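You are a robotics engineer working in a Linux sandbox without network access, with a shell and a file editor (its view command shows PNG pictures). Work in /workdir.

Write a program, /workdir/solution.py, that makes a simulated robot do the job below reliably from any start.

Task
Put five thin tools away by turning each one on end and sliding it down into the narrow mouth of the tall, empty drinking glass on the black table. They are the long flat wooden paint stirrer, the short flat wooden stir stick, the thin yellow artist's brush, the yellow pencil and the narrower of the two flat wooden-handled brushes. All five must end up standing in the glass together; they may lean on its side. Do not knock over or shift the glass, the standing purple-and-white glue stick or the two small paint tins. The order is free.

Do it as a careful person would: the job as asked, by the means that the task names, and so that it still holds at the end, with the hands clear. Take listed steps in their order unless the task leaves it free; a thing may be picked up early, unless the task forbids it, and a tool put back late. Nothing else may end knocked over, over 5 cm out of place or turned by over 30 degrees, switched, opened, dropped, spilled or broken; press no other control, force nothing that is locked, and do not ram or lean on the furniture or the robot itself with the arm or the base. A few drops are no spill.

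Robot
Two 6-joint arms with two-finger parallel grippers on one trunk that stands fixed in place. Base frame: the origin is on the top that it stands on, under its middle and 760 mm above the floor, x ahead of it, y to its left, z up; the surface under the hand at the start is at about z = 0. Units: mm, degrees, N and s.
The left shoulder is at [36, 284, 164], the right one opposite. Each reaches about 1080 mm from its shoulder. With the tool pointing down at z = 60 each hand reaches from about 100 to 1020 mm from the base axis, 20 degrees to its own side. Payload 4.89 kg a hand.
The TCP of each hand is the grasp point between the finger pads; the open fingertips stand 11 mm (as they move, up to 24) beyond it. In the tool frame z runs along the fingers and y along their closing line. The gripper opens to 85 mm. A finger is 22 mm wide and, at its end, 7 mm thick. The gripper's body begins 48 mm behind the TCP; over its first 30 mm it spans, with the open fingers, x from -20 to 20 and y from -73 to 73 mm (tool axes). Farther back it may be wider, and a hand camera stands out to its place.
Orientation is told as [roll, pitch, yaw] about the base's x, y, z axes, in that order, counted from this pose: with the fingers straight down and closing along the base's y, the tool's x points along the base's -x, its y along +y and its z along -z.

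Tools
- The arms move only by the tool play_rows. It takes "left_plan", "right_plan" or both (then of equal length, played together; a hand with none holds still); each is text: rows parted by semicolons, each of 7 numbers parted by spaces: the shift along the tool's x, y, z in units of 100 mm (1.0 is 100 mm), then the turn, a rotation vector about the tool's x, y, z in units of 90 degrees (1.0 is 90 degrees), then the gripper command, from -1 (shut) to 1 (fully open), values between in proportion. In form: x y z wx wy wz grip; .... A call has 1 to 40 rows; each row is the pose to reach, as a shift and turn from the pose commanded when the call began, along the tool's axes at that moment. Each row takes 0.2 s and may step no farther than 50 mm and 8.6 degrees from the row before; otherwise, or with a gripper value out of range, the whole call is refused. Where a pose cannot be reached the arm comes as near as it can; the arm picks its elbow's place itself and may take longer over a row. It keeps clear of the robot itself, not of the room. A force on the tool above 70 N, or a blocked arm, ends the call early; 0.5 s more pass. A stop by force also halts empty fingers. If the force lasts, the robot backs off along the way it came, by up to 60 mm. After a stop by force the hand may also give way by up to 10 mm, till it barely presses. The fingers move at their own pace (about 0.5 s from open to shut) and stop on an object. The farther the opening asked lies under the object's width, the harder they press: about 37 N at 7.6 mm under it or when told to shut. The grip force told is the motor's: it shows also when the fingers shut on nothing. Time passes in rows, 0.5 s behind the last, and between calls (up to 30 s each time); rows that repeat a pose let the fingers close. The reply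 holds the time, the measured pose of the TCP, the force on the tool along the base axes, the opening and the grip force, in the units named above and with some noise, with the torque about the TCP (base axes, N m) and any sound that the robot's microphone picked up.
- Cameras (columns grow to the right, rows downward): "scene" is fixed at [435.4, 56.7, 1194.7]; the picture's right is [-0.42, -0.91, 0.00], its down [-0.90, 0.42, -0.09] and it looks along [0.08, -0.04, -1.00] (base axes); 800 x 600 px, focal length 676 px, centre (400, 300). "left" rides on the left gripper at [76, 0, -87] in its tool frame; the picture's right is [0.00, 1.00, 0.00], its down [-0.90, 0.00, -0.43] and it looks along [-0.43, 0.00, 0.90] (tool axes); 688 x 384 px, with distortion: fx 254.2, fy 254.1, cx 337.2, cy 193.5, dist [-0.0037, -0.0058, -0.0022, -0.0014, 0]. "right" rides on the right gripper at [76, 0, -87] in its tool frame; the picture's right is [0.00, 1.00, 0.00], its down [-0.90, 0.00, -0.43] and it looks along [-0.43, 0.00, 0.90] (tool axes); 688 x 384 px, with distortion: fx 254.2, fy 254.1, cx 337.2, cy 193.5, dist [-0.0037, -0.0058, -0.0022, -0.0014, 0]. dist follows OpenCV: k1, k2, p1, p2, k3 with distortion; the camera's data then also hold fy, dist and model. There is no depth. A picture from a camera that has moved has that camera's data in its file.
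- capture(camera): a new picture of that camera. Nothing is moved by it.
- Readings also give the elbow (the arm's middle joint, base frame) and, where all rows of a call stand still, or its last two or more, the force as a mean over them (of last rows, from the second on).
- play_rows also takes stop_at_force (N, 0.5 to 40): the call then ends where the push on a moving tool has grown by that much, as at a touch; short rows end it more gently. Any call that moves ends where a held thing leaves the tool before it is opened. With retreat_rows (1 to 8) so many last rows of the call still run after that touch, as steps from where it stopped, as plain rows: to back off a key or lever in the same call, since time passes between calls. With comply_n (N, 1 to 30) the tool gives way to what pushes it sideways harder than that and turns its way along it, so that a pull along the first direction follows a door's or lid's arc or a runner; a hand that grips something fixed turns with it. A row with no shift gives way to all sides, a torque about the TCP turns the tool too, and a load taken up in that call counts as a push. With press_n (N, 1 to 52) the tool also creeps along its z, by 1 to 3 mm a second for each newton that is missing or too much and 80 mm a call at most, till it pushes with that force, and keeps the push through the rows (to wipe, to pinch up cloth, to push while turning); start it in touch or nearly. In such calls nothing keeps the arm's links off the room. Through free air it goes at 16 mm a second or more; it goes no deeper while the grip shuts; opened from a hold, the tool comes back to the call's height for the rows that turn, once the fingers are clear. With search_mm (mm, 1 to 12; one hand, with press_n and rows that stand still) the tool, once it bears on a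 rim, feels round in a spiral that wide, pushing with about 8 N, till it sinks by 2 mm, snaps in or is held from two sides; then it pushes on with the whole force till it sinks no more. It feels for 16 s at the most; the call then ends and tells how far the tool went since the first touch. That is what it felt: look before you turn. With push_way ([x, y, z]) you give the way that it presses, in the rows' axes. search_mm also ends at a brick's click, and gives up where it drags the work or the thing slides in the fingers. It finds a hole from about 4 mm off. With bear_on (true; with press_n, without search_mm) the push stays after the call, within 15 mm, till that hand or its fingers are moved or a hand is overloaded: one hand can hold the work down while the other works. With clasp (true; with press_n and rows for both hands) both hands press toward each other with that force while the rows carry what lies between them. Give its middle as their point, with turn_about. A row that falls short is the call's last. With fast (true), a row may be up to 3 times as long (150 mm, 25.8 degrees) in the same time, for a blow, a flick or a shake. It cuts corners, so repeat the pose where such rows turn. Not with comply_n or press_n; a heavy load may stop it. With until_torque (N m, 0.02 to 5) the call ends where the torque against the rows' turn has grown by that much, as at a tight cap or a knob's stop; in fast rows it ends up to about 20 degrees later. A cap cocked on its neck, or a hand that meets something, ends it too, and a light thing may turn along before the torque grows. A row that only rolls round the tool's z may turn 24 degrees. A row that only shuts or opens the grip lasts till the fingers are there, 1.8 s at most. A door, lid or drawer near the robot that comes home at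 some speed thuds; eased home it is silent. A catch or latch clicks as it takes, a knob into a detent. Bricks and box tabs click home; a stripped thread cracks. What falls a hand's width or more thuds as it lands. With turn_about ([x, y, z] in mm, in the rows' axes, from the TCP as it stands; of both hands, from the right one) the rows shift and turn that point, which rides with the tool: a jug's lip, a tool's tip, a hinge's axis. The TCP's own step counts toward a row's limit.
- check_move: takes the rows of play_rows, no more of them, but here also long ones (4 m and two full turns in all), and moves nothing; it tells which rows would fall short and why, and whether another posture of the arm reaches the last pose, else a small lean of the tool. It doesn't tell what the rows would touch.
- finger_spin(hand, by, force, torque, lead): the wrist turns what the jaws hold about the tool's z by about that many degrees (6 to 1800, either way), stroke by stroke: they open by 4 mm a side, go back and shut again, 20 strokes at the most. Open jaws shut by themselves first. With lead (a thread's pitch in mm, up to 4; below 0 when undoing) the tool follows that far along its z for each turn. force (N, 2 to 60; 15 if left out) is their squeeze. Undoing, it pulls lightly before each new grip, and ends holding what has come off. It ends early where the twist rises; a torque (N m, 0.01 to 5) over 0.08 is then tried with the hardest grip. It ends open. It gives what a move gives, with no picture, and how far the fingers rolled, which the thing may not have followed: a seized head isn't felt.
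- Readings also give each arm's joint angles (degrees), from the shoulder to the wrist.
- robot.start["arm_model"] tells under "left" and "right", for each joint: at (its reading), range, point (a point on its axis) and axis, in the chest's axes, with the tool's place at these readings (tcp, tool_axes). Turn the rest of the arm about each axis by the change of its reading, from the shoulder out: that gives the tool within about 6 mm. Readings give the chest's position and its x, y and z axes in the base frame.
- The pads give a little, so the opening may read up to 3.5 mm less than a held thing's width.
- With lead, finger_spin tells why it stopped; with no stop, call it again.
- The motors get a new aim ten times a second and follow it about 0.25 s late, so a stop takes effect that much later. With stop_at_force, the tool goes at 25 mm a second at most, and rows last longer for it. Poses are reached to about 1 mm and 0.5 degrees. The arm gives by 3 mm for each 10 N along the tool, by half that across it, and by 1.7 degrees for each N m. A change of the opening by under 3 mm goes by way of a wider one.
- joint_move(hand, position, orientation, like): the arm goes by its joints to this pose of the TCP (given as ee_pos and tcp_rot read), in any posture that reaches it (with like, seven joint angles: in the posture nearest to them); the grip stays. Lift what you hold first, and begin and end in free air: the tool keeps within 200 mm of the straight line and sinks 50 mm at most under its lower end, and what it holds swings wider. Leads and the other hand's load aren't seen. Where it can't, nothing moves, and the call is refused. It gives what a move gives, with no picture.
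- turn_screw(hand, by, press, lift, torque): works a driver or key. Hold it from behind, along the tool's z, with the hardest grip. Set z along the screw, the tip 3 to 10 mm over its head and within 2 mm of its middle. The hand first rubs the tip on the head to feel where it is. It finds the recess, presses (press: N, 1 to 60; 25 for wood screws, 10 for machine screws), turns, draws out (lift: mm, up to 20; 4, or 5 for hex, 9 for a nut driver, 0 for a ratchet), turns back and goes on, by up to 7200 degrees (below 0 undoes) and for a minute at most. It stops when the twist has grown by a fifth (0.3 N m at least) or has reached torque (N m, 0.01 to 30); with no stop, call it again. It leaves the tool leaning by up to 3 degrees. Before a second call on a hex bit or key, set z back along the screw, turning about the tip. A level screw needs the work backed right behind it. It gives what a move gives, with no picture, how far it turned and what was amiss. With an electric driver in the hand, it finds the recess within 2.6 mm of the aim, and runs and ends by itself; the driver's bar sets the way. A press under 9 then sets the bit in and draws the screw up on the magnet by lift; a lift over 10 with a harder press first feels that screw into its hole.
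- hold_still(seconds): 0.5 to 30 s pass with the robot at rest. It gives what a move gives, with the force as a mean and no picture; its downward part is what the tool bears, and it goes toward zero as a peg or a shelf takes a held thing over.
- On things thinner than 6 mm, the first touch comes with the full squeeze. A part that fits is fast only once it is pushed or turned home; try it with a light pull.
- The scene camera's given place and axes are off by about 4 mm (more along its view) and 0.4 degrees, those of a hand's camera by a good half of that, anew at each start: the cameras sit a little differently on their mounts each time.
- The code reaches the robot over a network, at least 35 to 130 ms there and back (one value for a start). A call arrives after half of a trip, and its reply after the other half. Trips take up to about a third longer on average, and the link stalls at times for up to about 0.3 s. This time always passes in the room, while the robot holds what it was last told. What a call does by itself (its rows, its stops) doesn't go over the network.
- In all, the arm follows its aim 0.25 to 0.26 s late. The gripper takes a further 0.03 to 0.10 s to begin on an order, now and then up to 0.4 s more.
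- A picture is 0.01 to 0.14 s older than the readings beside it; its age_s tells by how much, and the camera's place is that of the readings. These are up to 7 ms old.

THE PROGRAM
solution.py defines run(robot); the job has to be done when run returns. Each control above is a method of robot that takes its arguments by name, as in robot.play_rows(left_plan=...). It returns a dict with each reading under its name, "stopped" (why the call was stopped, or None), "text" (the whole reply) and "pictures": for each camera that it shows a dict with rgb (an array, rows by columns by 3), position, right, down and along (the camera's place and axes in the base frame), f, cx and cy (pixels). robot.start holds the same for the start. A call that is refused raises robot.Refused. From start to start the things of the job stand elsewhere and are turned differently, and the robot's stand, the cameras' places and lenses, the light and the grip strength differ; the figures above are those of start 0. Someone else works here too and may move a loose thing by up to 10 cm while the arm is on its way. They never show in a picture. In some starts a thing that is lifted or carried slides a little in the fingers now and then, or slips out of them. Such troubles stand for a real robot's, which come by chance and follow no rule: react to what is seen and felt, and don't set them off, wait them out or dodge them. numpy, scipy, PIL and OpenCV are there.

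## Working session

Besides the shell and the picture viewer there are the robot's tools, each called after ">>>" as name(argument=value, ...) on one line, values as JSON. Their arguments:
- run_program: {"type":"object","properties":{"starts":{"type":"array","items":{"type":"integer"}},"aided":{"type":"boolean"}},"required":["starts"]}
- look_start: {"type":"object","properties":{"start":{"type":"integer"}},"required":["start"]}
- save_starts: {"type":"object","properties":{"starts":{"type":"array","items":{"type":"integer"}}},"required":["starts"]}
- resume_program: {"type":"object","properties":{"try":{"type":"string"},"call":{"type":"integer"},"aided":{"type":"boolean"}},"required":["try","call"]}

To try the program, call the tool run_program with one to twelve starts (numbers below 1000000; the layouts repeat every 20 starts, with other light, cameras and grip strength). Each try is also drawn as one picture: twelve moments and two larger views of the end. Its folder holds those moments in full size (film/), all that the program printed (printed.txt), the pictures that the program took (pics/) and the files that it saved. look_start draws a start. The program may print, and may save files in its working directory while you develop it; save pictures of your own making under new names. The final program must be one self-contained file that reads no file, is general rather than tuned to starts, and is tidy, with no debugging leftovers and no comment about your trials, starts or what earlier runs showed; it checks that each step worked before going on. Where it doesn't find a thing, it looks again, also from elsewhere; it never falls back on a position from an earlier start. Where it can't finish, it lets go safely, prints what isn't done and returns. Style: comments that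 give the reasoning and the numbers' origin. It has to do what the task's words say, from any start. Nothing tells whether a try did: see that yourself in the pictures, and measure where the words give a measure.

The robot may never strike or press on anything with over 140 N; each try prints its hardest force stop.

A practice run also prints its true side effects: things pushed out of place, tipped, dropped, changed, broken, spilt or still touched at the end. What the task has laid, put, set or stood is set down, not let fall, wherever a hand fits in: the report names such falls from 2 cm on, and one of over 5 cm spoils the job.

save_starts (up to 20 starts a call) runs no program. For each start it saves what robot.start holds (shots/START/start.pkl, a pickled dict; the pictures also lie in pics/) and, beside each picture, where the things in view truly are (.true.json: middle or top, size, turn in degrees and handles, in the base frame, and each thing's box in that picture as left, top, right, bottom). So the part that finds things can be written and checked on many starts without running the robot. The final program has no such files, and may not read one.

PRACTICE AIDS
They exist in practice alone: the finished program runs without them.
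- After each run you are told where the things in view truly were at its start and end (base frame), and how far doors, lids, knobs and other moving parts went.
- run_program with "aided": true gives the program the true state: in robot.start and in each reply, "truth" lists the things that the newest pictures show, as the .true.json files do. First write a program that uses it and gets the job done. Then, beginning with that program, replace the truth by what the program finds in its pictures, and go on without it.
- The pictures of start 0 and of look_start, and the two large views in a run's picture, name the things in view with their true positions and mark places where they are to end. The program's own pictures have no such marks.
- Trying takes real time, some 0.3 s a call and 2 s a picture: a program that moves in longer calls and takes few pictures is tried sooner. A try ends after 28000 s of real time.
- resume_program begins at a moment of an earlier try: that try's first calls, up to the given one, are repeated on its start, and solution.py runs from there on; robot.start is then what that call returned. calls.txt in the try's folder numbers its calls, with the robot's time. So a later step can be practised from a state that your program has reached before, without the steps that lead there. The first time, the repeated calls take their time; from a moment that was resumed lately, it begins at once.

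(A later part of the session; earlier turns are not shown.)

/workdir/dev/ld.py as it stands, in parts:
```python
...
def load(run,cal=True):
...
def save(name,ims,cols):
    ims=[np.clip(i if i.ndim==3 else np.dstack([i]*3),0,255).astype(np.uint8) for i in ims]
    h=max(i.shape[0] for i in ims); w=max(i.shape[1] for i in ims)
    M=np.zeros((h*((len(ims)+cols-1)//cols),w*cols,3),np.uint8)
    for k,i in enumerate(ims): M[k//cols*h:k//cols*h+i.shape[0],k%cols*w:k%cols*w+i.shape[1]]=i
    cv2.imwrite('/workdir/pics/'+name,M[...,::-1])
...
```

```bash
cd /workdir && cat dev/foot.py dev/x2.py dev/x3.py dev/x1.py dev/ed.py dev/ld.py lg.sh
```

```text
# ======== development wrapper
import pickle, time, sys, traceback
np.set_printoptions(suppress=True, precision=2, linewidth=250)
_S = {'t': 0, 'truth': {}, 'n': 0, 'f': None, 'state': None, 'job': None}
_TN = {'stir stick': 'wooden stir stick', 'paint stirrer': 'wooden paint paddle', 'pencil': 'pencil', "artist's brush": 'yellow artist brush', 'narrow brush': 'narrow chip brush'}
def LOG(*a):
    if _S['f'] is None: _S['f'] = open('log.txt', 'w')
    print('%6.1f' % _S['t'], *a, file=_S['f'], flush=True)
def DESC(tool, lie):
    t = _S['truth'].get(_TN.get(tool.name))
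    s = f'mid {lie.at(tool.length/2).round(1)} yaw {bearing(lie.axis):.1f} tilt {np.degrees(np.arcsin(lie.axis[2])):.1f}'
    return s + (f"  || true {t['centre']} {t['yaw']} {t['tilt']}" if t else '')
class _Robot:
    def __init__(s, r):
        s.r = r; s.Refused = r.Refused; s.start = r.start; _S['state'] = r.start; s.note(r.start)
    def note(s, rep):
        for t in rep.get('truth', []) or []:
            if 'size' not in t or 'cap' in t['name']: continue
            if 'tin' in t['name']: t = dict(t, name='tin' + str(int(t['centre'][0] > 650)))
            o = _S['truth'].get(t['name'])
            if o is None or np.abs(np.array(o['centre']) - t['centre']).max() > 1.5:
                LOG('      TRUE', t['name'], t['centre'], t['yaw'], t['tilt'], t['foot_top_z'])
                _S['truth'][t['name']] = t
    def play_rows(s, **k):
        try: rep = s.r.play_rows(**k)
        except s.Refused as e:
            LOG('REFUSED', e); raise
        _S['t'] = rep['t']; _S['state'] = rep
        h = 'left' if 'left_plan' in k else 'right'
        fr = sys._getframe(1); names = []
        while fr and fr.f_code.co_name not in ('do', 'run', '_run'): names.append(fr.f_code.co_name); fr = fr.f_back
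        _S['n'] += 1
        snd = [l for l in rep['text'].split('\n') if 'sound' in l or 'heard' in l]
        LOG('   .', _S['n'], h[0], '<'.join(n for n in names if n not in ('play', 'follow', 'put_away')), k[h + '_plan'].count(';') + 1, rep[h + '_ee_pos'], rep[h + '_tcp_rot'], rep[h + '_opening'], rep[h + '_ft_force'], (rep['stopped'] or '')[:110], *snd)
        s.note(rep); return rep
    def capture(s, camera):
        rep = s.r.capture(camera=camera); _S['n'] += 1
        fr = sys._getframe(2)
        while fr.f_code.co_name in ('look_at', '<listcomp>', 'watch', 'look_round'): fr = fr.f_back
        j = _S['job']
        pk = lambda d: {n: (t in SLOTS or t is WIDE_BRUSH, l.foot, l.axis, l.across) for n, (t, l) in d.items()}
        know = dict(glass=j.room.glass, inside=pk(j.room.inside), lying=pk(j.room.lying), held=pk({j.hand.held[0].name: j.hand.held}) if j.hand.held else {}, mounts=[j.hand.mount.error, j.watcher.mount.error])
        st = {k: v for k, v in _S['state'].items() if k not in ('pictures', 'truth')}
        pickle.dump(dict(rep, state=st, know=know), open(f"{_S['n']:03d}_{fr.f_code.co_name}.pkl", 'wb'))
        s.note(rep); return rep
_init = Job.__init__
def _new_init(self, robot):
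    _init(self, robot); _S['job'] = self
Job.__init__ = _new_init
_run = run
def run(robot):
    t0 = time.time()
    try: _run(_Robot(robot))
    except Exception:
        LOG(traceback.format_exc()); print(traceback.format_exc()[-600:])
    LOG('real', time.time() - t0, 'cpu', time.process_time())

# fault injection: the gripper is opened on purpose while carrying
_pr = _Robot.play_rows
_F = {'done': set(), 'plan': None}
def _faulty(s, **k):
    j = _S['job']
    if _F['plan'] is None:
        r = np.random.default_rng(int(abs(sum(s.start['left_ee_pos']) * 10)) + FSEED)
        _F['plan'] = {t.name: (r.choice(['hover', 'hover', 'hover', 'entry']), r.uniform(0.35, 1.0)) for t in SLOTS if r.uniform() < 0.7}
        LOG('FAULTS', _F['plan'])
    if 'left_plan' in k and j.hand.held and j.hand.held[0].name in _F['plan'] and j.hand.held[0].name not in _F['done']:
        phase, share = _F['plan'][j.hand.held[0].name]
        fr = sys._getframe(1); names = []
        while fr: names.append(fr.f_code.co_name); fr = fr.f_back
        if (phase == 'hover' and 'hover' in names) or (phase == 'entry' and 'stand_in_glass' in names and 'hover' not in names):
            _F['done'].add(j.hand.held[0].name)
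            rows = k['left_plan'].split(';')
            _pr(s, left_plan=';'.join(rows[:max(1, int(share * len(rows)))]))
            LOG('INJECT', j.hand.held[0].name, phase, share)
            _pr(s, left_plan='0 0 0 0 0 0 0.3; 0 0 0 0 0 0 0.3; 0 0 0 0 0 0 0.3; 0 0 0 0 0 0 0.3')
            return _pr(s, left_plan='0 0 0 0 0 0 -1; 0 0 0 0 0 0 -1; 0 0 0 0 0 0 -1; 0 0 0 0 0 0 -1')
    return _pr(s, **k)
_Robot.play_rows = _faulty
FSEED = 0

# forced slides, on the starts whose glass stands at one of these places
_pg = plan_grasp; _slid = set()
def _slides():
    g = _S['job'].room.glass
    return any(np.linalg.norm(g - p) < 4 for p in SLIDE_AT)
def plan_grasp(room, arm, tool, lie, for_glass):
    if _slides() and sys._getframe(1).f_code.co_name == 'take' and tool.name not in _slid:
        _F['plan'] = {}
        if lie.at(tool.length / 2)[2] > 12:
            if for_glass: return None
        else:
            if not for_glass: _slid.add(tool.name)
            return None
    return _pg(room, arm, tool, lie, for_glass)
SLIDE_AT = [(605, 178), (584, 87)]
def _run(robot):
    now=robot.start
    job=Job(robot); hand,w,room=job.hand,job.watcher,job.room
    hand._note(now); w._note(now)
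    room.round={'stand': [np.array([ 606., -164.])], 'cup': [np.array([586., 370.]), np.array([686., 400.])], 'tin': [np.array([830.,  50.]), np.array([500., 230.])], 'glue': [np.array([964.,  96.])], 'glass':[]}
    room.glass=np.array([614.,76.5])
    hand.asked=20
    job.park(w)
    def true_lie():
        t=_S['truth']['wooden stir stick']; ax=heading(t['yaw']); ax=-ax*np.sign(ax[1])
        return Lie(np.array(t['centre'])*[1,1,0]+UP*1-75*ax,ax)
    lie=Lie([830,125,73],[0,-1,0]); g=Grasp(STICK,lie,90,140,6,6); hand.asked=30
    job.travel(hand,g.above(40)); hand.line(g.above(12)); hand.settle(g.above(12)); hand.line(g.pose); hand.grip(0)
    ih=lie.into(hand.pose); hand.line(shifted(hand.pose,50*UP))
    pose=carrying_pose(ih,Lie([720,250,1],[0,-1,0]))
    job.travel(hand,shifted(pose,45*UP)); hand.feel(shifted(pose,12*UP),force=2.5,step=5); hand.feel(shifted(pose,0*UP),force=2.5,step=1.5); hand.grip(30)
    hand.line(shifted(hand.pose,50*UP)); hand.look()
    T=lambda:_S['truth']['wooden stir stick']
    for slant,play,mode in [(62,6,'full'),(69,6,'full'),(55,6,'full'),(76,6,'full'),(62,6,'gentle'),(62,2.5,'full'),(62,6,'press'),(90,2.5,'full'),(76,2.5,'gentle'),(90,6,'press_n'),(62,6,'press_n'),(69,2.5,'gentle'),(62,6,'full'),(69,6,'full'),(45,6,'full')]:
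        if T()['centre'][2]>4:
            lie=true_lie(); g=Grasp(STICK,lie,90,86,6,5); hand.asked=0
            p=shifted(g.pose,13*UP); hand.line(shifted(p,30*UP+20*lie.across)); hand.line(shifted(p,20*lie.across)); hand.line(shifted(p,-4*lie.across)); hand.line(shifted(p,40*UP)); hand.look()
        lie=true_lie(); g=Grasp(STICK,lie,slant,90,6,play)
        gp=pose_gaps(hand,g.pose,g.opening,room.obstacles(hand))
        LOG('#### try',slant,play,mode,np.round(gp,1),T()['centre'],T()['tilt'])
        if min(gp)<1: continue
        hand.asked=g.opening
        hand.line(g.above(40)); hand.line(g.above(8)); hand.settle(g.above(8))
        t=hand.feel(g.above(-2.5),force=2.5,step=1.0); z0=hand.pose[0][2]
        if mode=='full': hand.grip(0)
        elif mode=='gentle': hand.grip(14)
        elif mode=='press':
            hand.line(shifted(hand.pose,-2.5*UP)); hand.grip(0)
        elif mode=='press_n':
            hand.play([hand.pose]*5,press_n=10,push_way=list(-UP@hand.pose[1])); hand.asked=0; hand.play([hand.pose]*5,press_n=10,push_way=list(-UP@hand.pose[1]))
        o=hand.opening; hand.look(); LOG('  closed',o,_S['state']['left_finger_force'],'z',z0,hand.pose[0][2],hand.force,T()['centre'],T()['tilt'])
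        low=hand.pose
        hand.play([shifted(low,k*UP) for k in (1,3,6,10,10)])
        hand.asked=0; hand.play([hand.pose]*3); hand.look()
        LOG('  squeezed',hand.opening,_S['state']['left_finger_force'],T()['centre'],T()['tilt'], 'OK' if T()['centre'][2]>6 and hand.opening>15 else 'FAIL')
        back=(np.array([720,175,1])-T()['centre'])*[1,1,0]*(hand.opening>1)
        hand.line(shifted(hand.pose,back))
        hand.feel(shifted(low,back),force=2.5,step=1.5); hand.grip(30); hand.line(shifted(hand.pose,40*UP)); hand.look()
def sub(path, old, new):
    path='/workdir/src/'+path
    s=open(path).read(); assert s.count(old)==1,(path,old[:60],s.count(old)); open(path,'w').write(s.replace(old,new))
def cut(path, a, b, new):
    path='/workdir/src/'+path
    s=open(path).read(); assert s.count(a)==1,(path,a,s.count(a)); i=s.index(a); j=s.index(b,i) if b else len(s); open(path,'w').write(s[:i]+new+s[j:])
A,B,C,D,E,F='a_geom.py b_view.py c_find.py d_arm.py e_plan.py f_job.py'.split()
import glob,pickle,sys,time
for f in sorted(glob.glob('/workdir/src/[a-f]_*.py')): exec(compile(open(f).read(),f,'exec'))
np.set_printoptions(suppress=True,precision=2,linewidth=200)
def rpy2R(a): return Rotation.from_euler('xyz',a,degrees=True).as_matrix()@HAND_DOWN
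def load(run,cal=True):
    M={'left':Mount(),'right':Mount()}; V=[]
    for f in sorted(glob.glob(run+'/[0-9]*.pkl'),key=lambda f:int(f.split('/')[-1].split('_')[0])):
        r=pickle.load(open(f,'rb')); h,c=list(r['pictures'].items())[0]
        if h=='scene': continue
        s=r['state']; v=View(c,(np.array(s[h+'_ee_pos']),rpy2R(s[h+'_tcp_rot'])),s[h+'_opening'],M[h])
        v.tag=f.split('/')[-1][:-4]; v.hand=h; v.truth={t['name']:t for t in r.get('truth',[])}; V.append(v)
    import os
    if cal:
        if os.path.exists('/workdir/cache/'+run.split('/')[-1]+'.npy'):
            for m,e in zip(M.values(),np.load('/workdir/cache/'+run.split('/')[-1]+'.npy')): m.adjust(e)
        else:
            t=time.time(); n=calibrate([v for v in V if 'survey' in v.tag][:16],list(M.values())); print('cal',n,[m.error for m in M.values()],time.time()-t)
            try: np.save('/workdir/cache/'+run.split('/')[-1]+'.npy',[m.error for m in M.values()])
            except OSError: pass
    return V
def save(name,ims,cols):
    ims=[np.clip(i if i.ndim==3 else np.dstack([i]*3),0,255).astype(np.uint8) for i in ims]
    h=max(i.shape[0] for i in ims); w=max(i.shape[1] for i in ims)
    M=np.zeros((h*((len(ims)+cols-1)//cols),w*cols,3),np.uint8)
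    for k,i in enumerate(ims): M[k//cols*h:k//cols*h+i.shape[0],k%cols*w:k%cols*w+i.shape[1]]=i
    cv2.imwrite('/workdir/pics/'+name,M[...,::-1])
LOG=print
DESC=lambda t,l: describe(t,l)
TN={STICK:'wooden stir stick',PADDLE:'wooden paint paddle',PENCIL:'pencil',ARTIST_BRUSH:'yellow artist brush',NARROW_BRUSH:'narrow chip brush'}
def describe(tool,lie): return f'mid {lie.at(tool.length/2).round(1)} yaw {bearing(lie.axis):.1f} tilt {np.degrees(np.arcsin(lie.axis[2])):.1f}'
def draw(v,tool,lie,im,sc=1,col=(0,255,0)):
    for s,sd in zip(tool.stations,tool.sides):
        q=(v.project(lie.at(s)+lie.across*sd*tool.half_width(s))[0]+.5)*sc-.5; cv2.circle(im,(int(q[0]),int(q[1])),1,col,-1)
BY={t.name:t for t in list(SLOTS)+[WIDE_BRUSH]}
def know(run,v):
    k=pickle.load(open(run+'/'+v.tag+'.pkl','rb'))['know']
    un=lambda d:{n:((BY[n] if b else BY[n].upended),Lie(f,a,c)) for n,(b,f,a,c) in d.items()}
    return dict(k,inside=un(k['inside']),lying=un(k['lying']),held=un(k['held']))
def tru(vs,name):
    for v in vs[::-1]:
        t=v.truth.get(TN[BY[name]])
        if t: return f"|| {t['centre']} {t['yaw']} {t['tilt']}"
class FakeRobot:
    def __init__(s,n):
        s.start=pickle.load(open(f'/workdir/shots/{n%20}/start.pkl','rb'))
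def world(run,v,rounds=None):
    """Job state as it was at view v"""
    n=int(run.split('start')[-1]); job=Job(FakeRobot(n)); k=know(run,v)
    st=pickle.load(open(run+'/'+v.tag+'.pkl','rb'))['state']
    for a in (job.hand,job.watcher): a.note(st)
    job.room.glass=k['glass']; job.room.lying=k['lying']; job.room.inside=k['inside']
    job.hand.held=list(k['held'].values())[0] if k['held'] else None
    line=[l for l in open(run+'/log.txt') if ' round {' in l][0]
    job.room.round=eval(line.split(' round ')[1].replace('array','np.array'))
    return job
#!/bin/bash
# lg.sh run : short log
awk '!($1+0<70 && /TRUE/)' /workdir/runs/$1/log.txt | grep -v "   \. \|enamel\|^ \[\|calibrated\|round {" | sed 's/np.float64//g; s/\(\.[0-9][0-9]\)[0-9]*/\1/g' | cut -c1-200
```

```bash
cd /workdir && for r in 014_start1 014_start19 013_start0 013_start14 013_start18 013_start19 013_start2 013_start7 014_start7 014_start2; do echo == $r; awk '/=====/{on=($0~/stir stick/)} on' runs/$r/log.txt | grep -E "grasp |shut|down |SETBACK|INJECT|final lie" | sed 's/np.float64//g; s/\(\.[0-9][0-9]\)[0-9]*/\1/g' | grep -v "   \. " | cut -c1-150 | head -24; done | head -170
```

```text
== 014_start1
 115.8 grasp False False (False, 69, (136.0), 15, 6, False) 15 roll 0 cover 23.6 drop 23.5 ((5.34), (34.79))
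 123.9 final lie mid [829.9  50.2  73.2] yaw 90.0 tilt -0.2  || true [830.0, 50.0, 73.0] -90.0 0
 131.6 down [-0.05  0.77  0.28] [ 0.1 -0.1  0.3]
 133.0 shut 18.1 18.0 [-0.7  0.3 -0.2]
 135.2 lay down mid [724. 132.   1.] yaw 70.0 tilt 0.0  || true [830.0, 50.0, 122.0] -90.0 0
 186.1 grasp True False (False, 62, (142.0), 3.5, 6, False) 0.5 roll 0 cover 3.6 drop 16.4 ((70.88), (16.41))
 191.6 final lie mid [710.9  96.3   1. ] yaw 70.3 tilt 0.0  || true [711.0, 96.0, 1.0] -110.0 0
 196.8 down [ 0.56  0.2  -0.95] [0.  0.2 0.5]
 198.2 shut 0.0 18.0 [0.6 0.5 3.9]
 201.6 SETBACK the fingers did not close on it
 209.4 grasp True False (False, 62, (142.0), 3.5, 6, False) 0.5 roll 0 cover 3.6 drop 16.4 ((71.18), (16.41))
 214.9 final lie mid [709.5  95.8   1. ] yaw 69.8 tilt 0.0  || true [709.0, 96.0, 1.0] -110.0 0
 220.1 down [-0.61  0.6  -0.85] [0.5 0.8 0.2]
 221.5 shut 0.0 18.0 [1.1 0.7 5. ]
 224.6 SETBACK the fingers did not close on it
 239.9 grasp False False (False, 69, (88.0), 3.5, 6, False) 0.5 roll 0 cover 4.5 drop 71.5 ((62.56), (19.67))
 253.7 final lie mid [705.2  97.2   1. ] yaw 69.1 tilt 0.0  || true [705.0, 97.0, 1.0] -111.0 0
 262.0 down [ 0.31 -1.11 -0.95] [ 0.3 -0.1  0.1]
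 263.4 shut 17.6 18.0 [-0.8  0.1  2.4]
 265.6 lay down mid [724. 132.   1.] yaw 69.2 tilt 0.0  || true [705.0, 96.0, 51.0] -112.0 0
 282.4 grasp True False (False, 62, (142.0), 3.5, 6, False) 0.5 roll 0 cover 3.6 drop 16.4 ((44.47), (16.41))
 295.7 grasp True False (False, 62, (142.0), 3.5, 6, False) 0.5 roll 0 cover 3.6 drop 16.4 ((44.22), (16.41))
 301.2 final lie mid [723.2 132.8   1. ] yaw 68.5 tilt 0.0  || true [723.0, 133.0, 1.0] -112.0 0
 306.4 down [-0.64 -0.6  -0.85] [-0.5  0.3 -0.7]
== 014_start19
 115.8 grasp True True (False, 62, np.int64(150), 10, 6, False) 10 roll 0 cover 13.1 drop 8.4 ((19.60), (48.93))
 122.3 final lie mid [830.2  49.3  72.2] yaw 90.1 tilt 0.0  || true [830.0, 50.0, 73.0] -90.0 0
 128.3 down [-0.04  0.21 -0.62] [-0.6  0.1 -0.4]
 129.7 shut 18.0 18.0 [0.5 0.5 0.2]
 135.6 INJECT stir stick hover 0.36
 139.2 SETBACK it slipped out of the fingers
 176.4 grasp True True (False, 62, np.int64(142), 3.5, 6, False) 0.5 roll 0 cover 3.6 drop 16.4 ((29.04), (16.41))
 182.3 final lie mid [777.1  72.    1. ] yaw 77.3 tilt 0.0  || true [777.0, 73.0, 1.0] -103.0 180
 188.8 down [-0.15  0.25 -0.85] [ 0.6 -0.1  0.3]
 190.2 shut 17.5 18.0 [-0.9  0.9  1.7]
 191.3 SETBACK it slipped out of the fingers
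 227.4 grasp True True (False, 62, np.int64(142), 3.5, 6, False) 0.5 roll 0 cover 3.6 drop 16.4 ((27.14), (16.41))
 233.2 final lie mid [781.9  69.6   1. ] yaw 79.3 tilt 0.0  || true [782.0, 70.0, 1.0] -101.0 180
 240.6 down [ 0.64 -0.16 -0.85] [-0.9 -0.4  0.8]
 242.2 shut 0.1 18.0 [-2.2  0.8  5.8]
 245.7 SETBACK the fingers did not close on it
 254.1 grasp False True (False, 60, np.int64(130), 3.5, 6, False) 0.5 roll 0 cover 3.5 drop 28.1 ((15.37), (15.40))
 260.7 final lie mid [784.8  68.2   1. ] yaw 80.9 tilt 0.0  || true [785.0, 69.0, 1.0] -99.0 180
 268.0 down [ 0.35  0.18 -0.78] [ 0.  -0.3  0.4]
 269.4 shut 17.6 18.0 [-0.8  0.9  2.4]
 271.7 lay down mid [742. 132.   1.] yaw 80.8 tilt 0.0  || true [785.0, 68.0, 50.0] -99.0 180
 290.5 grasp True True (False, 62, np.int64(142), 3.5, 6, False) 0.5 roll 0 cover 3.6 drop 16.4 ((100.50), (16.41))
 296.3 final lie mid [743.1 132.9   1. ] yaw 81.0 tilt 0.0  || true [743.0, 133.0, 1.0] -99.0 180
 304.8 down [ 0.08 -0.92 -0.85] [-0.3 -0.4  0.2]
== 013_start0
 109.8 grasp True True (False, 62, np.int64(150), 10, 6, False) 10 roll 0 cover 13.1 drop 8.4 ((20.59), (49.29))
 114.4 final lie mid [829.9  50.1  72.4] yaw 90.1 tilt -0.3  || true [830.0, 50.0, 73.0] -90.0 0
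 124.4 down [-0.58  0.52 -0.43] [ 0.4  0.4 -0.2]
 125.8 shut 17.9 18.0 [-0.3 -0.2  0.2]
== 013_start14
 105.0 grasp True True (False, 62, np.int64(150), 10, 6, False) 10 roll 0 cover 13.1 drop 8.4 ((20.94), (49.76))
 108.5 final lie mid [779.9  50.1  72.5] yaw 90.0 tilt 0.5  || true [780.0, 50.0, 73.0] -90.0 0
 113.9 down [-0.46  0.08 -0.11] [ 0.4 -0.1 -0.3]
 115.3 shut 18.1 18.0 [-0.3  0.3  0.5]
== 013_start18
 109.8 grasp True False (False, 62, (150.0), 10, 6, False) 10 roll 0 cover 13.1 drop 8.4 ((20.79), (28.31))
 114.3 final lie mid [829.8   0.1  73.1] yaw 90.0 tilt -0.1  || true [830.0, 0.0, 73.0] -90.0 0
 120.1 down [-0.11 -0.44  0.99] [ 0.5 -0.7  1.2]
 121.5 shut 18.1 18.0 [ 0.3 -0.6  0.4]
== 013_start19
 123.1 grasp True True (False, 62, np.int64(150), 10, 6, False) 10 roll 0 cover 13.1 drop 8.4 ((20.83), (49.96))
 127.9 final lie mid [829.5  50.4  73.3] yaw 89.9 tilt -0.4  || true [830.0, 50.0, 73.0] -90.0 0
 137.8 down [ 0.15  0.4  -0.  ] [ 0.8 -0.2 -0.4]
 139.3 shut 17.9 18.0 [ 0.1  0.6 -0.9]
 145.0 INJECT stir stick hover 0.36
 148.6 SETBACK it slipped out of the fingers
 184.6 SETBACK the fingers find no room to take it
 196.6 SETBACK the fingers find no room to take it
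 208.4 SETBACK the fingers find no room to take it
 219.9 SETBACK the fingers find no room to take it
 231.6 SETBACK the fingers find no room to take it
 831.6 SETBACK the fingers find no room to take it
 841.7 SETBACK the fingers find no room to take it
 851.8 SETBACK the fingers find no room to take it
 861.8 SETBACK the fingers find no room to take it
== 013_start2
 106.2 grasp True True (False, 62, np.int64(150), 10, 6, False) 10 roll 0 cover 13.1 drop 8.4 ((20.26), (49.63))
 109.7 final lie mid [780.   49.7  73.1] yaw 89.9 tilt 0.2  || true [780.0, 50.0, 73.0] -90.0 0
 115.2 down [-0.46 -0.7   0.12] [ 0.  -0.1 -0.3]
 116.5 shut 18.1 18.0 [-0.4  0.3  0. ]
== 013_start7
 107.8 grasp True True (False, 69, np.int64(150), 10, 6, False) 10 roll 0 cover 13.3 drop 9.5 ((19.08), (10.08))
 112.4 final lie mid [829.4  50.   73. ] yaw 90.1 tilt -0.2  || true [830.0, 50.0, 73.0] -90.0 0
 119.9 down [-0.24 -0.22  0.91] [-0.2  0.   0. ]
 121.3 shut 17.9 18.0 [0.1 0.4 0.6]
 145.8 INJECT stir stick entry 0.90
 149.3 SETBACK it slipped out of the fingers
 275.0 grasp True True (False, 62, np.int64(150), 10, 6, False) 10 roll 0 cover 13.1 drop 8.4 ((67.42), (36.54))
 278.7 final lie mid [504.8 180.7  73.7] yaw -90.5 tilt 1.0  || true [605.0, 190.0, 86.0] -15.0 106
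 287.0 down [-0.42  0.73  1.16] [ 0.  -0.4  0.5]
 288.4 shut 25.9 18.0 [0.8 0.6 0.7]
 290.6 SETBACK the fingers did not close on it
 297.6 grasp True True (False, 62, np.int64(150), 10, 6, False) 10 roll 0 cover 13.1 drop 8.4 ((67.09), (30.90))
 301.2 final lie mid [506.4 182.1  74.4] yaw -87.7 tilt 1.0  || true [605.0, 190.0, 86.0] -15.0 106
 306.6 down [-1.37 -0.41 -0.07] [-0.6 -0.4  0.7]
 308.0 shut 26.1 18.0 [ 0.9 -0.5 -0.4]
 310.7 SETBACK the fingers did not close on it
 317.9 grasp True True (False, 62, np.int64(142), 15, 6, False) 15 roll 0 cover 18.4 drop 16.4 ((58.42), (33.12))
 321.7 final lie mid [507.5 183.1  76.1] yaw -85.7 tilt 0.2  || true [605.0, 190.0, 86.0] -15.0 106
 332.2 down [-0.77 -0.03  0.35] [-0.5  0.6 -0.9]
 333.6 shut 26.2 18.0 [ 0.7 -0.3  0. ]
 336.1 SETBACK the fingers did not close on it
 343.2 grasp True True (False, 62, np.int64(154), 10, 6, False) 10 roll 0 cover 9.1 drop 4.4 ((65.26), (22.86))
 347.0 final lie mid [511.  183.   74.4] yaw -85.6 tilt 1.6  || true [605.0, 190.0, 86.0] -15.0 106
 352.4 down [-0.68 -0.25 -0.61] [-0.5 -0.4  0.6]
== 014_start7
 114.8 grasp True False (False, 69, (150.0), 10, 6, False) 10 roll 0 cover 13.3 drop 9.5 ((18.92), (10.21))
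 121.3 final lie mid [829.6  49.9  72.8] yaw 90.1 tilt -0.2  || true [830.0, 50.0, 73.0] -90.0 0
 126.7 down [ 1.26 -0.02 -1.93] [ 0.2 -0.2  0.8]
 128.1 shut 18.0 18.0 [-0.2  0.5 -0.2]
 153.2 INJECT stir stick entry 0.90
 156.7 SETBACK it slipped out of the fingers
== 014_start2
 114.0 grasp True True (False, 62, np.int64(150), 10, 6, False) 10 roll 0 cover 13.1 drop 8.4 ((20.31), (49.41))
 119.4 final lie mid [780.   49.8  72.5] yaw 90.0 tilt 0.1  || true [780.0, 50.0, 73.0] -90.0 0
 126.8 down [ 0.3   0.02 -0.06] [ 0.5  0.9 -0.3]
 128.2 shut 18.1 18.0 [0.2 0.1 0.1]
```

```bash
cd /workdir && for r in runs/01[2-4]_*; do awk -v r=$r '/=====/{on=($0~/paint stirrer/)} on && /grasp |shut |SETBACK|INJECT/ && !/   \. /{print r, $0}' $r/log.txt | sed 's/np.float64//g; s/np.int64//g; s/\(\.[0-9][0-9]\)[0-9]*/\1/g' | cut -c6-130 ; done | grep -A2 -E "\) [0-2]\.[0-9]* roll" | head -40; ls runs/014_start1 | head -60
```

```text
013_start18  702.9 grasp True False (False, 69, (238.0), 3.5, 6, False) 1.5 roll 0 cover 10.5 drop 0.0 ((33.36), (20.29))
013_start18  716.3 shut 26.1 26.0 [-0.5  0.1  3.7]
013_start19  698.8 grasp True True (False, 62, (228), 15, 6, False) 15 roll 0 cover 24.9 drop 0.0 ((36.40), (42.56))
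--
013_start19  750.6 grasp True True (False, 69, (238), 3.5, 6, False) 1.5 roll 0 cover 10.5 drop 0.0 ((48.65), (20.21))
013_start19  764.5 shut 26.2 26.0 [ 0.2 -1.1  2. ]
013_start2  630.6 grasp True True (False, 62, (228), 15, 6, False) 15 roll 0 cover 24.9 drop 0.0 ((35.64), (42.32))
--
014_start1  968.9 grasp True True (False, 69, (234), 3.5, 6, False) 1.5 roll 0 cover 10.5 drop 0.0 ((66.54), (20.29))
014_start1  983.5 shut 26.1 26.0 [-0.1  0.   3.9]
014_start19  924.8 grasp True True (False, 62, (228), 15, 6, False) 15 roll 0 cover 24.9 drop 0.0 ((35.06), (41.91))
--
014_start19  979.5 grasp True True (False, 69, (238), 3.5, 6, False) 1.5 roll 0 cover 10.5 drop 0.0 ((40.17), (18.71))
014_start19  991.8 shut 25.9 26.0 [-0.7  0.   3.4]
014_start2  813.8 grasp True True (False, 62, (228), 15, 6, False) 15 roll 0 cover 24.9 drop 0.0 ((36.43), (42.29))
--
014_start7  876.2 grasp True False (False, 69, (238.0), 3.5, 6, False) 1.5 roll 0 cover 10.5 drop 0.0 ((19.10), (2.91))
014_start7  891.5 shut 26.0 26.0 [0.5 0.3 1.5]
003_survey.pkl
005_survey.pkl
007_survey.pkl
009_survey.pkl
011_survey.pkl
014_survey.pkl
016_survey.pkl
018_survey.pkl
020_survey.pkl
022_survey.pkl
024_survey.pkl
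026_survey.pkl
028_survey.pkl
030_find_glass.pkl
032_find_glass.pkl
034_find_glass.pkl
036_examine.pkl
038_examine.pkl
042_take.pkl
049_take.pkl
057_examine.pkl
059_examine.pkl
071_examine.pkl
073_examine.pkl
077_take.pkl
086_examine.pkl
088_examine.pkl
092_take.pkl
102_examine.pkl
104_examine.pkl
109_take.pkl
119_take.pkl
127_examine.pkl
129_examine.pkl
133_take.pkl
136_examine.pkl
138_examine.pkl
142_take.pkl
151_examine.pkl
153_examine.pkl
155_search.pkl
157_search.pkl
159_search.pkl
161_search.pkl
163_examine.pkl
165_examine.pkl
169_take.pkl
180_examine.pkl
182_examine.pkl
184_search.pkl
186_search.pkl
188_search.pkl
190_search.pkl
192_examine.pkl
194_examine.pkl
198_take.pkl
201_examine.pkl
203_examine.pkl
207_take.pkl
219_examine.pkl
```

```bash
cd /workdir && cat > dev/t11.py <<'E'
exec(open('/workdir/dev/ld.py').read())
V={v.tag:v for v in load('runs/014_start1',cal=False)}
save('a.png',[V[t].rgb for t in ('036_examine','038_examine','049_take','077_take')],2)
E
python3 dev/t11.py
```

```text
(no output)
```

View /workdir/pics/a.png

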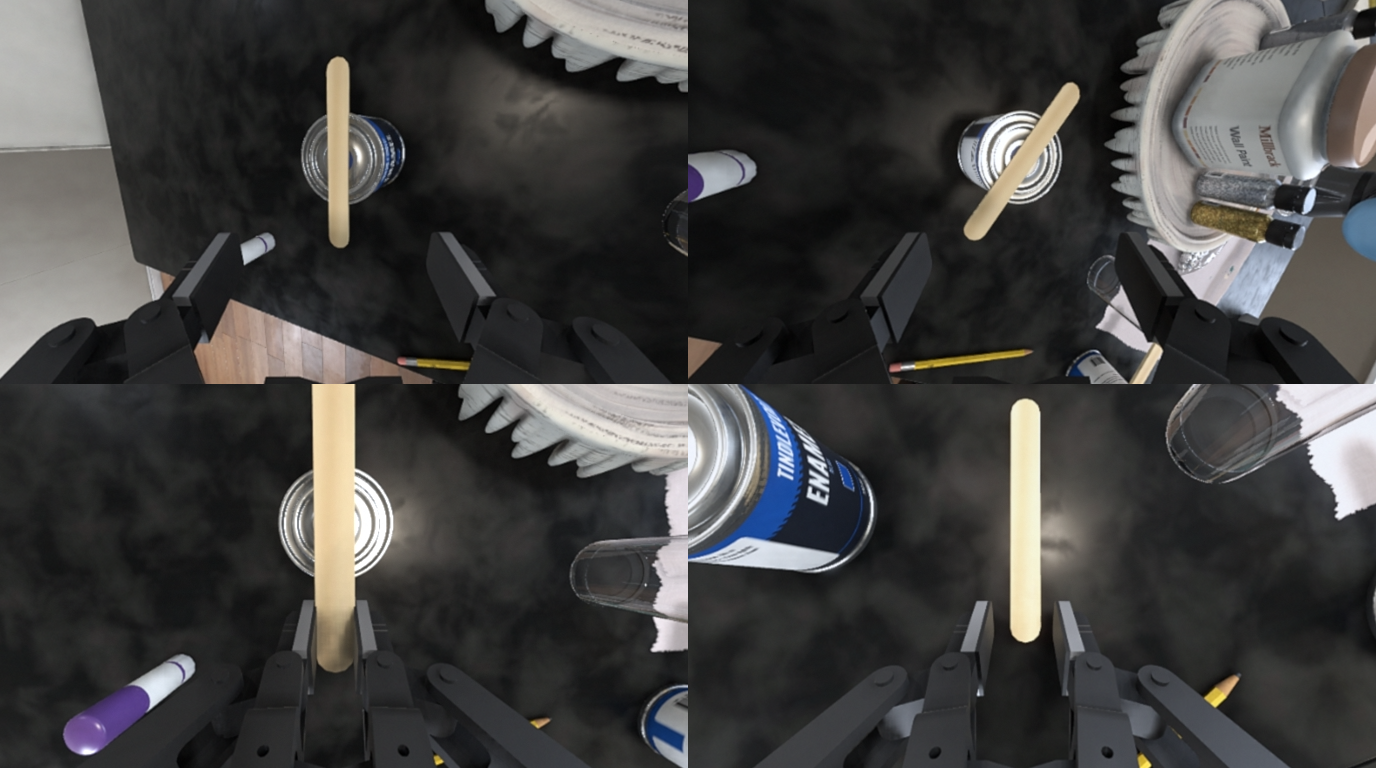

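```bash
cd /workdir && grep -h " laid " runs/01[0-4]*/log.txt | cut -c1-70 | sort -k3,3 | head -40; awk '/=====/{on=($0~/artist/)} on' runs/014_start19/log.txt | grep -v "enamel\|^ \[\|calibrated\|round {" | sed 's/np.float64//g; s/np.int64//g; s/\(\.[0-9][0-9]\)[0-9]*/\1/g' | grep -v "   \. " | cut -c1-170 | head -50
```

```text
 142.8 laid True [-0.44 -1.19  0.05] [0.2 0.5 0. ]
 146.2 laid True [-0.01  0.56  0.35] [ 0.2  1.  -0.1]
 208.7 laid True [-0.25 -0.65  1.62] [-0.4  0.3 -0.3]
 210.4 laid True [0.46 0.91 1.54] [-0.2  0.   1.5]
 213.5 laid True [ 0.43 -0.18  1.59] [-0.1  0.9  1.3]
 214.1 laid True [ 0.83 -0.09  2.61] [-0.1 -0.1  2.7]
 215.3 laid True [-1.03  0.12  3.09] [0.2 0.6 1.2]
 222.4 laid True [1.05 0.17 3.28] [-0.6 -0.6  1. ]
 223.1 laid True [-0.77  0.96  1.89] [ 0.2 -0.3  1.3]
 223.5 laid True [-0.47  0.16  1.48] [-0.1  0.4  0.7]
 227.2 laid True [0.22 0.19 1.69] [-0.1 -0.6  0.8]
 265.6 laid True [-0.93 -1.48  1.66] [-1.   0.1  0.5]
 265.9 laid True [ 0.96 -1.08  0.2 ] [-0.8 -0.1  0.6]
 272.4 laid True [-0.33  1.24  0.1 ] [0.7 0.  0.2]
 279.4 laid True [0.76 0.54 0.2 ] [0.9 0.4 0.5]
 281.2 laid True [-0.01 -0.68  2.76] [-1.  -0.8  2.1]
 303.2 laid True [ 0.39 -0.05  1.59] [-0.4 -0.7  1. ]
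 311.0 laid True [-0.16  0.28  0.3 ] [-0.8  0.3  1.1]
 312.2 laid True [-0.92  0.21 -0.3 ] [-0.3 -0.1  0.7]
 344.9 laid True [-0.17  0.49  0.  ] [-0.1  0.4 -0.2]
 347.7 laid True [ 0.81 -1.    4.65] [0.  0.2 1.7]
 370.0 laid True [-0.24 -0.36 -0.2 ] [ 0.1  0.7 -0.1]
 381.1 laid True [0.25 0.36 0.1 ] [-0.1 -0.7  0.7]
 445.1 laid True [-0.   -0.54  3.16] [0.3 0.1 1.2]
 449.5 laid True [-0.12  0.32  2.99] [-0.6  0.8 -0.1]
 455.4 laid True [ 0.21 -0.41  4.7 ] [0.5 0.6 1.1]
 504.4 laid True [ 0.28 -0.47  1.5 ] [-0.4  0.2  0.4]
 523.4 laid True [ 1.25 -0.7   4.45] [-0.3 -0.2 -0.1]
 527.6 laid True [ 0.21 -0.14  0.9 ] [0.  0.3 1.1]
 603.0 laid True [-0.18 -0.05  1.48] [0.5 0.4 1. ]
 674.6 laid True [-0.15 -0.04  0.3 ] [-0.3  0.5  0.7]
 674.9 laid True [ 0.4  -0.38  1.88] [-0.2 -0.8  0.8]
 762.4 laid True [-1.22 -0.53  1.8 ] [-1.   0.1  1.8]
 821.1 laid True [-0.36 -0.18  1.1 ] [-0.3  0.7  0.6]
 829.0 laid True [-0.33  1.01  0.1 ] [ 0.2 -0.2 -0.5]
 928.5 laid True [1.04 1.8  1.85] [-0.3 -0.3  1.2]
1124.9 laid True [ 0.1  -0.26  0.2 ] [0.1 0.4 0.6]
1181.5 laid True [ 0.58 -0.34  0.1 ] [ 0.3 -0.2  0.4]
 527.7 ===== artist's brush
 546.0 close artist's brush 0.59 roll 1 mid [ 374.6 -163.8   42.5] yaw 0.3 tilt 27.2  || true [375.0, -164.0, 42.0] 0.0 26
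 546.0 grasp True True (False, 76, (166), 3.5, 6, False) 3.5 roll 0 cover 14.9 drop 0.0 ((4.45), (4.11))
 553.8 last look 0.52 0.51 [ 0.02 -0.11  0.01  0.01  0.56  0.02]
 553.8 final lie mid [ 375.  -163.6   42.3] yaw 0.4 tilt 27.0  || true [375.0, -164.0, 42.0] 0.0 26
 559.1 down [0.37 1.09 0.45] [-0.3 -0.3  0.9]
 560.5 shut 9.2 7.97 [ 0.6  0.7 -0.3]
 561.5       TRUE yellow artist brush [362.0, -164.0, 64.0] 1.0 26 [21.0, 108.0]
 561.5       TRUE wide chip brush [384.0, -233.0, 43.0] -10.0 29 [-6.0, 91.0]
 561.5 way out [0. 0. 0.]
 562.8       TRUE yellow artist brush [362.0, -164.0, 90.0] 1.0 26 [46.0, 133.0]
 562.8 way in 0.0 ab [[ -4.   -13.  ]
 567.0       TRUE yellow artist brush [557.0, -41.0, 303.0] 0.0 66 [220.0, 386.0]
 567.0 INJECT artist's brush hover 0.63
 568.6       TRUE yellow artist brush [650.0, -39.0, 68.0] -8.0 92 [58.0, 79.0]
 570.4 SETBACK it slipped out of the fingers
 586.0 spot artist's brush 0.6 False mid [651.2 -39.5  68.6] yaw -8.4 tilt 4.3  || true [650.0, -39.0, 68.0] -8.0 92
 586.0 ===== artist's brush
 598.2 close artist's brush 0.61 roll 0 mid [650.3 -39.1  68.8] yaw -8.4 tilt 3.4  || true [650.0, -39.0, 68.0] -8.0 92
 598.2 grasp True True (False, 62, (170), 6, 6, False) 6 roll -20 cover 9.3 drop 0.0 ((1.26), (0.81))
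 611.5 SETBACK the left arm has no clear way
 611.5 ===== artist's brush
 624.8 close artist's brush 0.6 roll 0 mid [650.4 -39.2  69.6] yaw -8.4 tilt 3.1  || true [650.0, -39.0, 68.0] -8.0 92
 624.8 grasp True True (False, 62, (170), 6, 6, False) 6 roll -20 cover 9.3 drop 0.0 ((1.44), (0.99))
 638.0 SETBACK the left arm has no clear way
 638.0 ===== artist's brush
 651.3 close artist's brush 0.61 roll 0 mid [650.5 -39.3  69. ] yaw -8.3 tilt 3.0  || true [650.0, -39.0, 68.0] -8.0 92
 651.3 grasp True True (False, 62, (170), 6, 6, False) 6 roll -20 cover 9.3 drop 0.0 ((1.07), (1.29))
 664.9 SETBACK the left arm has no clear way
 664.9 ===== artist's brush
 678.0 close artist's brush 0.6 roll 0 mid [650.  -38.8  68.9] yaw -8.2 tilt 2.9  || true [650.0, -39.0, 68.0] -8.0 92
 678.0 grasp True True (False, 62, (166), 3.5, 6, False) 3.5 roll -20 cover 8.4 drop 0.0 ((1.17), (0.57))
 691.2 SETBACK the left arm has no clear way
 691.2 ===== artist's brush
 704.6 close artist's brush 0.61 roll 0 mid [650.7 -39.4  69.4] yaw -8.5 tilt 3.2  || true [650.0, -39.0, 68.0] -8.0 92
 704.6 grasp True True (False, 62, (170), 6, 6, False) 6 roll -20 cover 9.3 drop 0.0 ((1.37), (0.90))
 717.9 SETBACK the left arm has no clear way
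1212.8 ===== artist's brush
1223.6 close artist's brush 0.6 roll 0 mid [650.5 -39.2  68.9] yaw -8.3 tilt 3.2  || true [650.0, -39.0, 68.0] -8.0 92
1223.6 grasp True True (False, 62, (170), 6, 6, False) 6 roll -20 cover 9.3 drop 0.0 ((1.25), (1.18))
1237.1 SETBACK the left arm has no clear way
1237.1 ===== artist's brush
1250.5 close artist's brush 0.62 roll 0 mid [650.2 -38.9  69.6] yaw -8.2 tilt 3.2  || true [650.0, -39.0, 68.0] -8.0 92
1250.5 grasp True True (False, 62, (170), 6, 6, False) 6 roll -20 cover 9.3 drop 0.0 ((1.72), (1.17))
1263.8 SETBACK the left arm has no clear way
1263.8 ===== artist's brush
1277.1 close artist's brush 0.61 roll 0 mid [650.7 -39.3  68.7] yaw -8.3 tilt 3.0  || true [650.0, -39.0, 68.0] -8.0 92
1277.1 grasp True True (False, 62, (166), 3.5, 6, False) 3.5 roll -20 cover 8.4 drop 0.0 ((1.19), (0.22))
1290.3 SETBACK the left arm has no clear way
1290.3 ===== artist's brush
```

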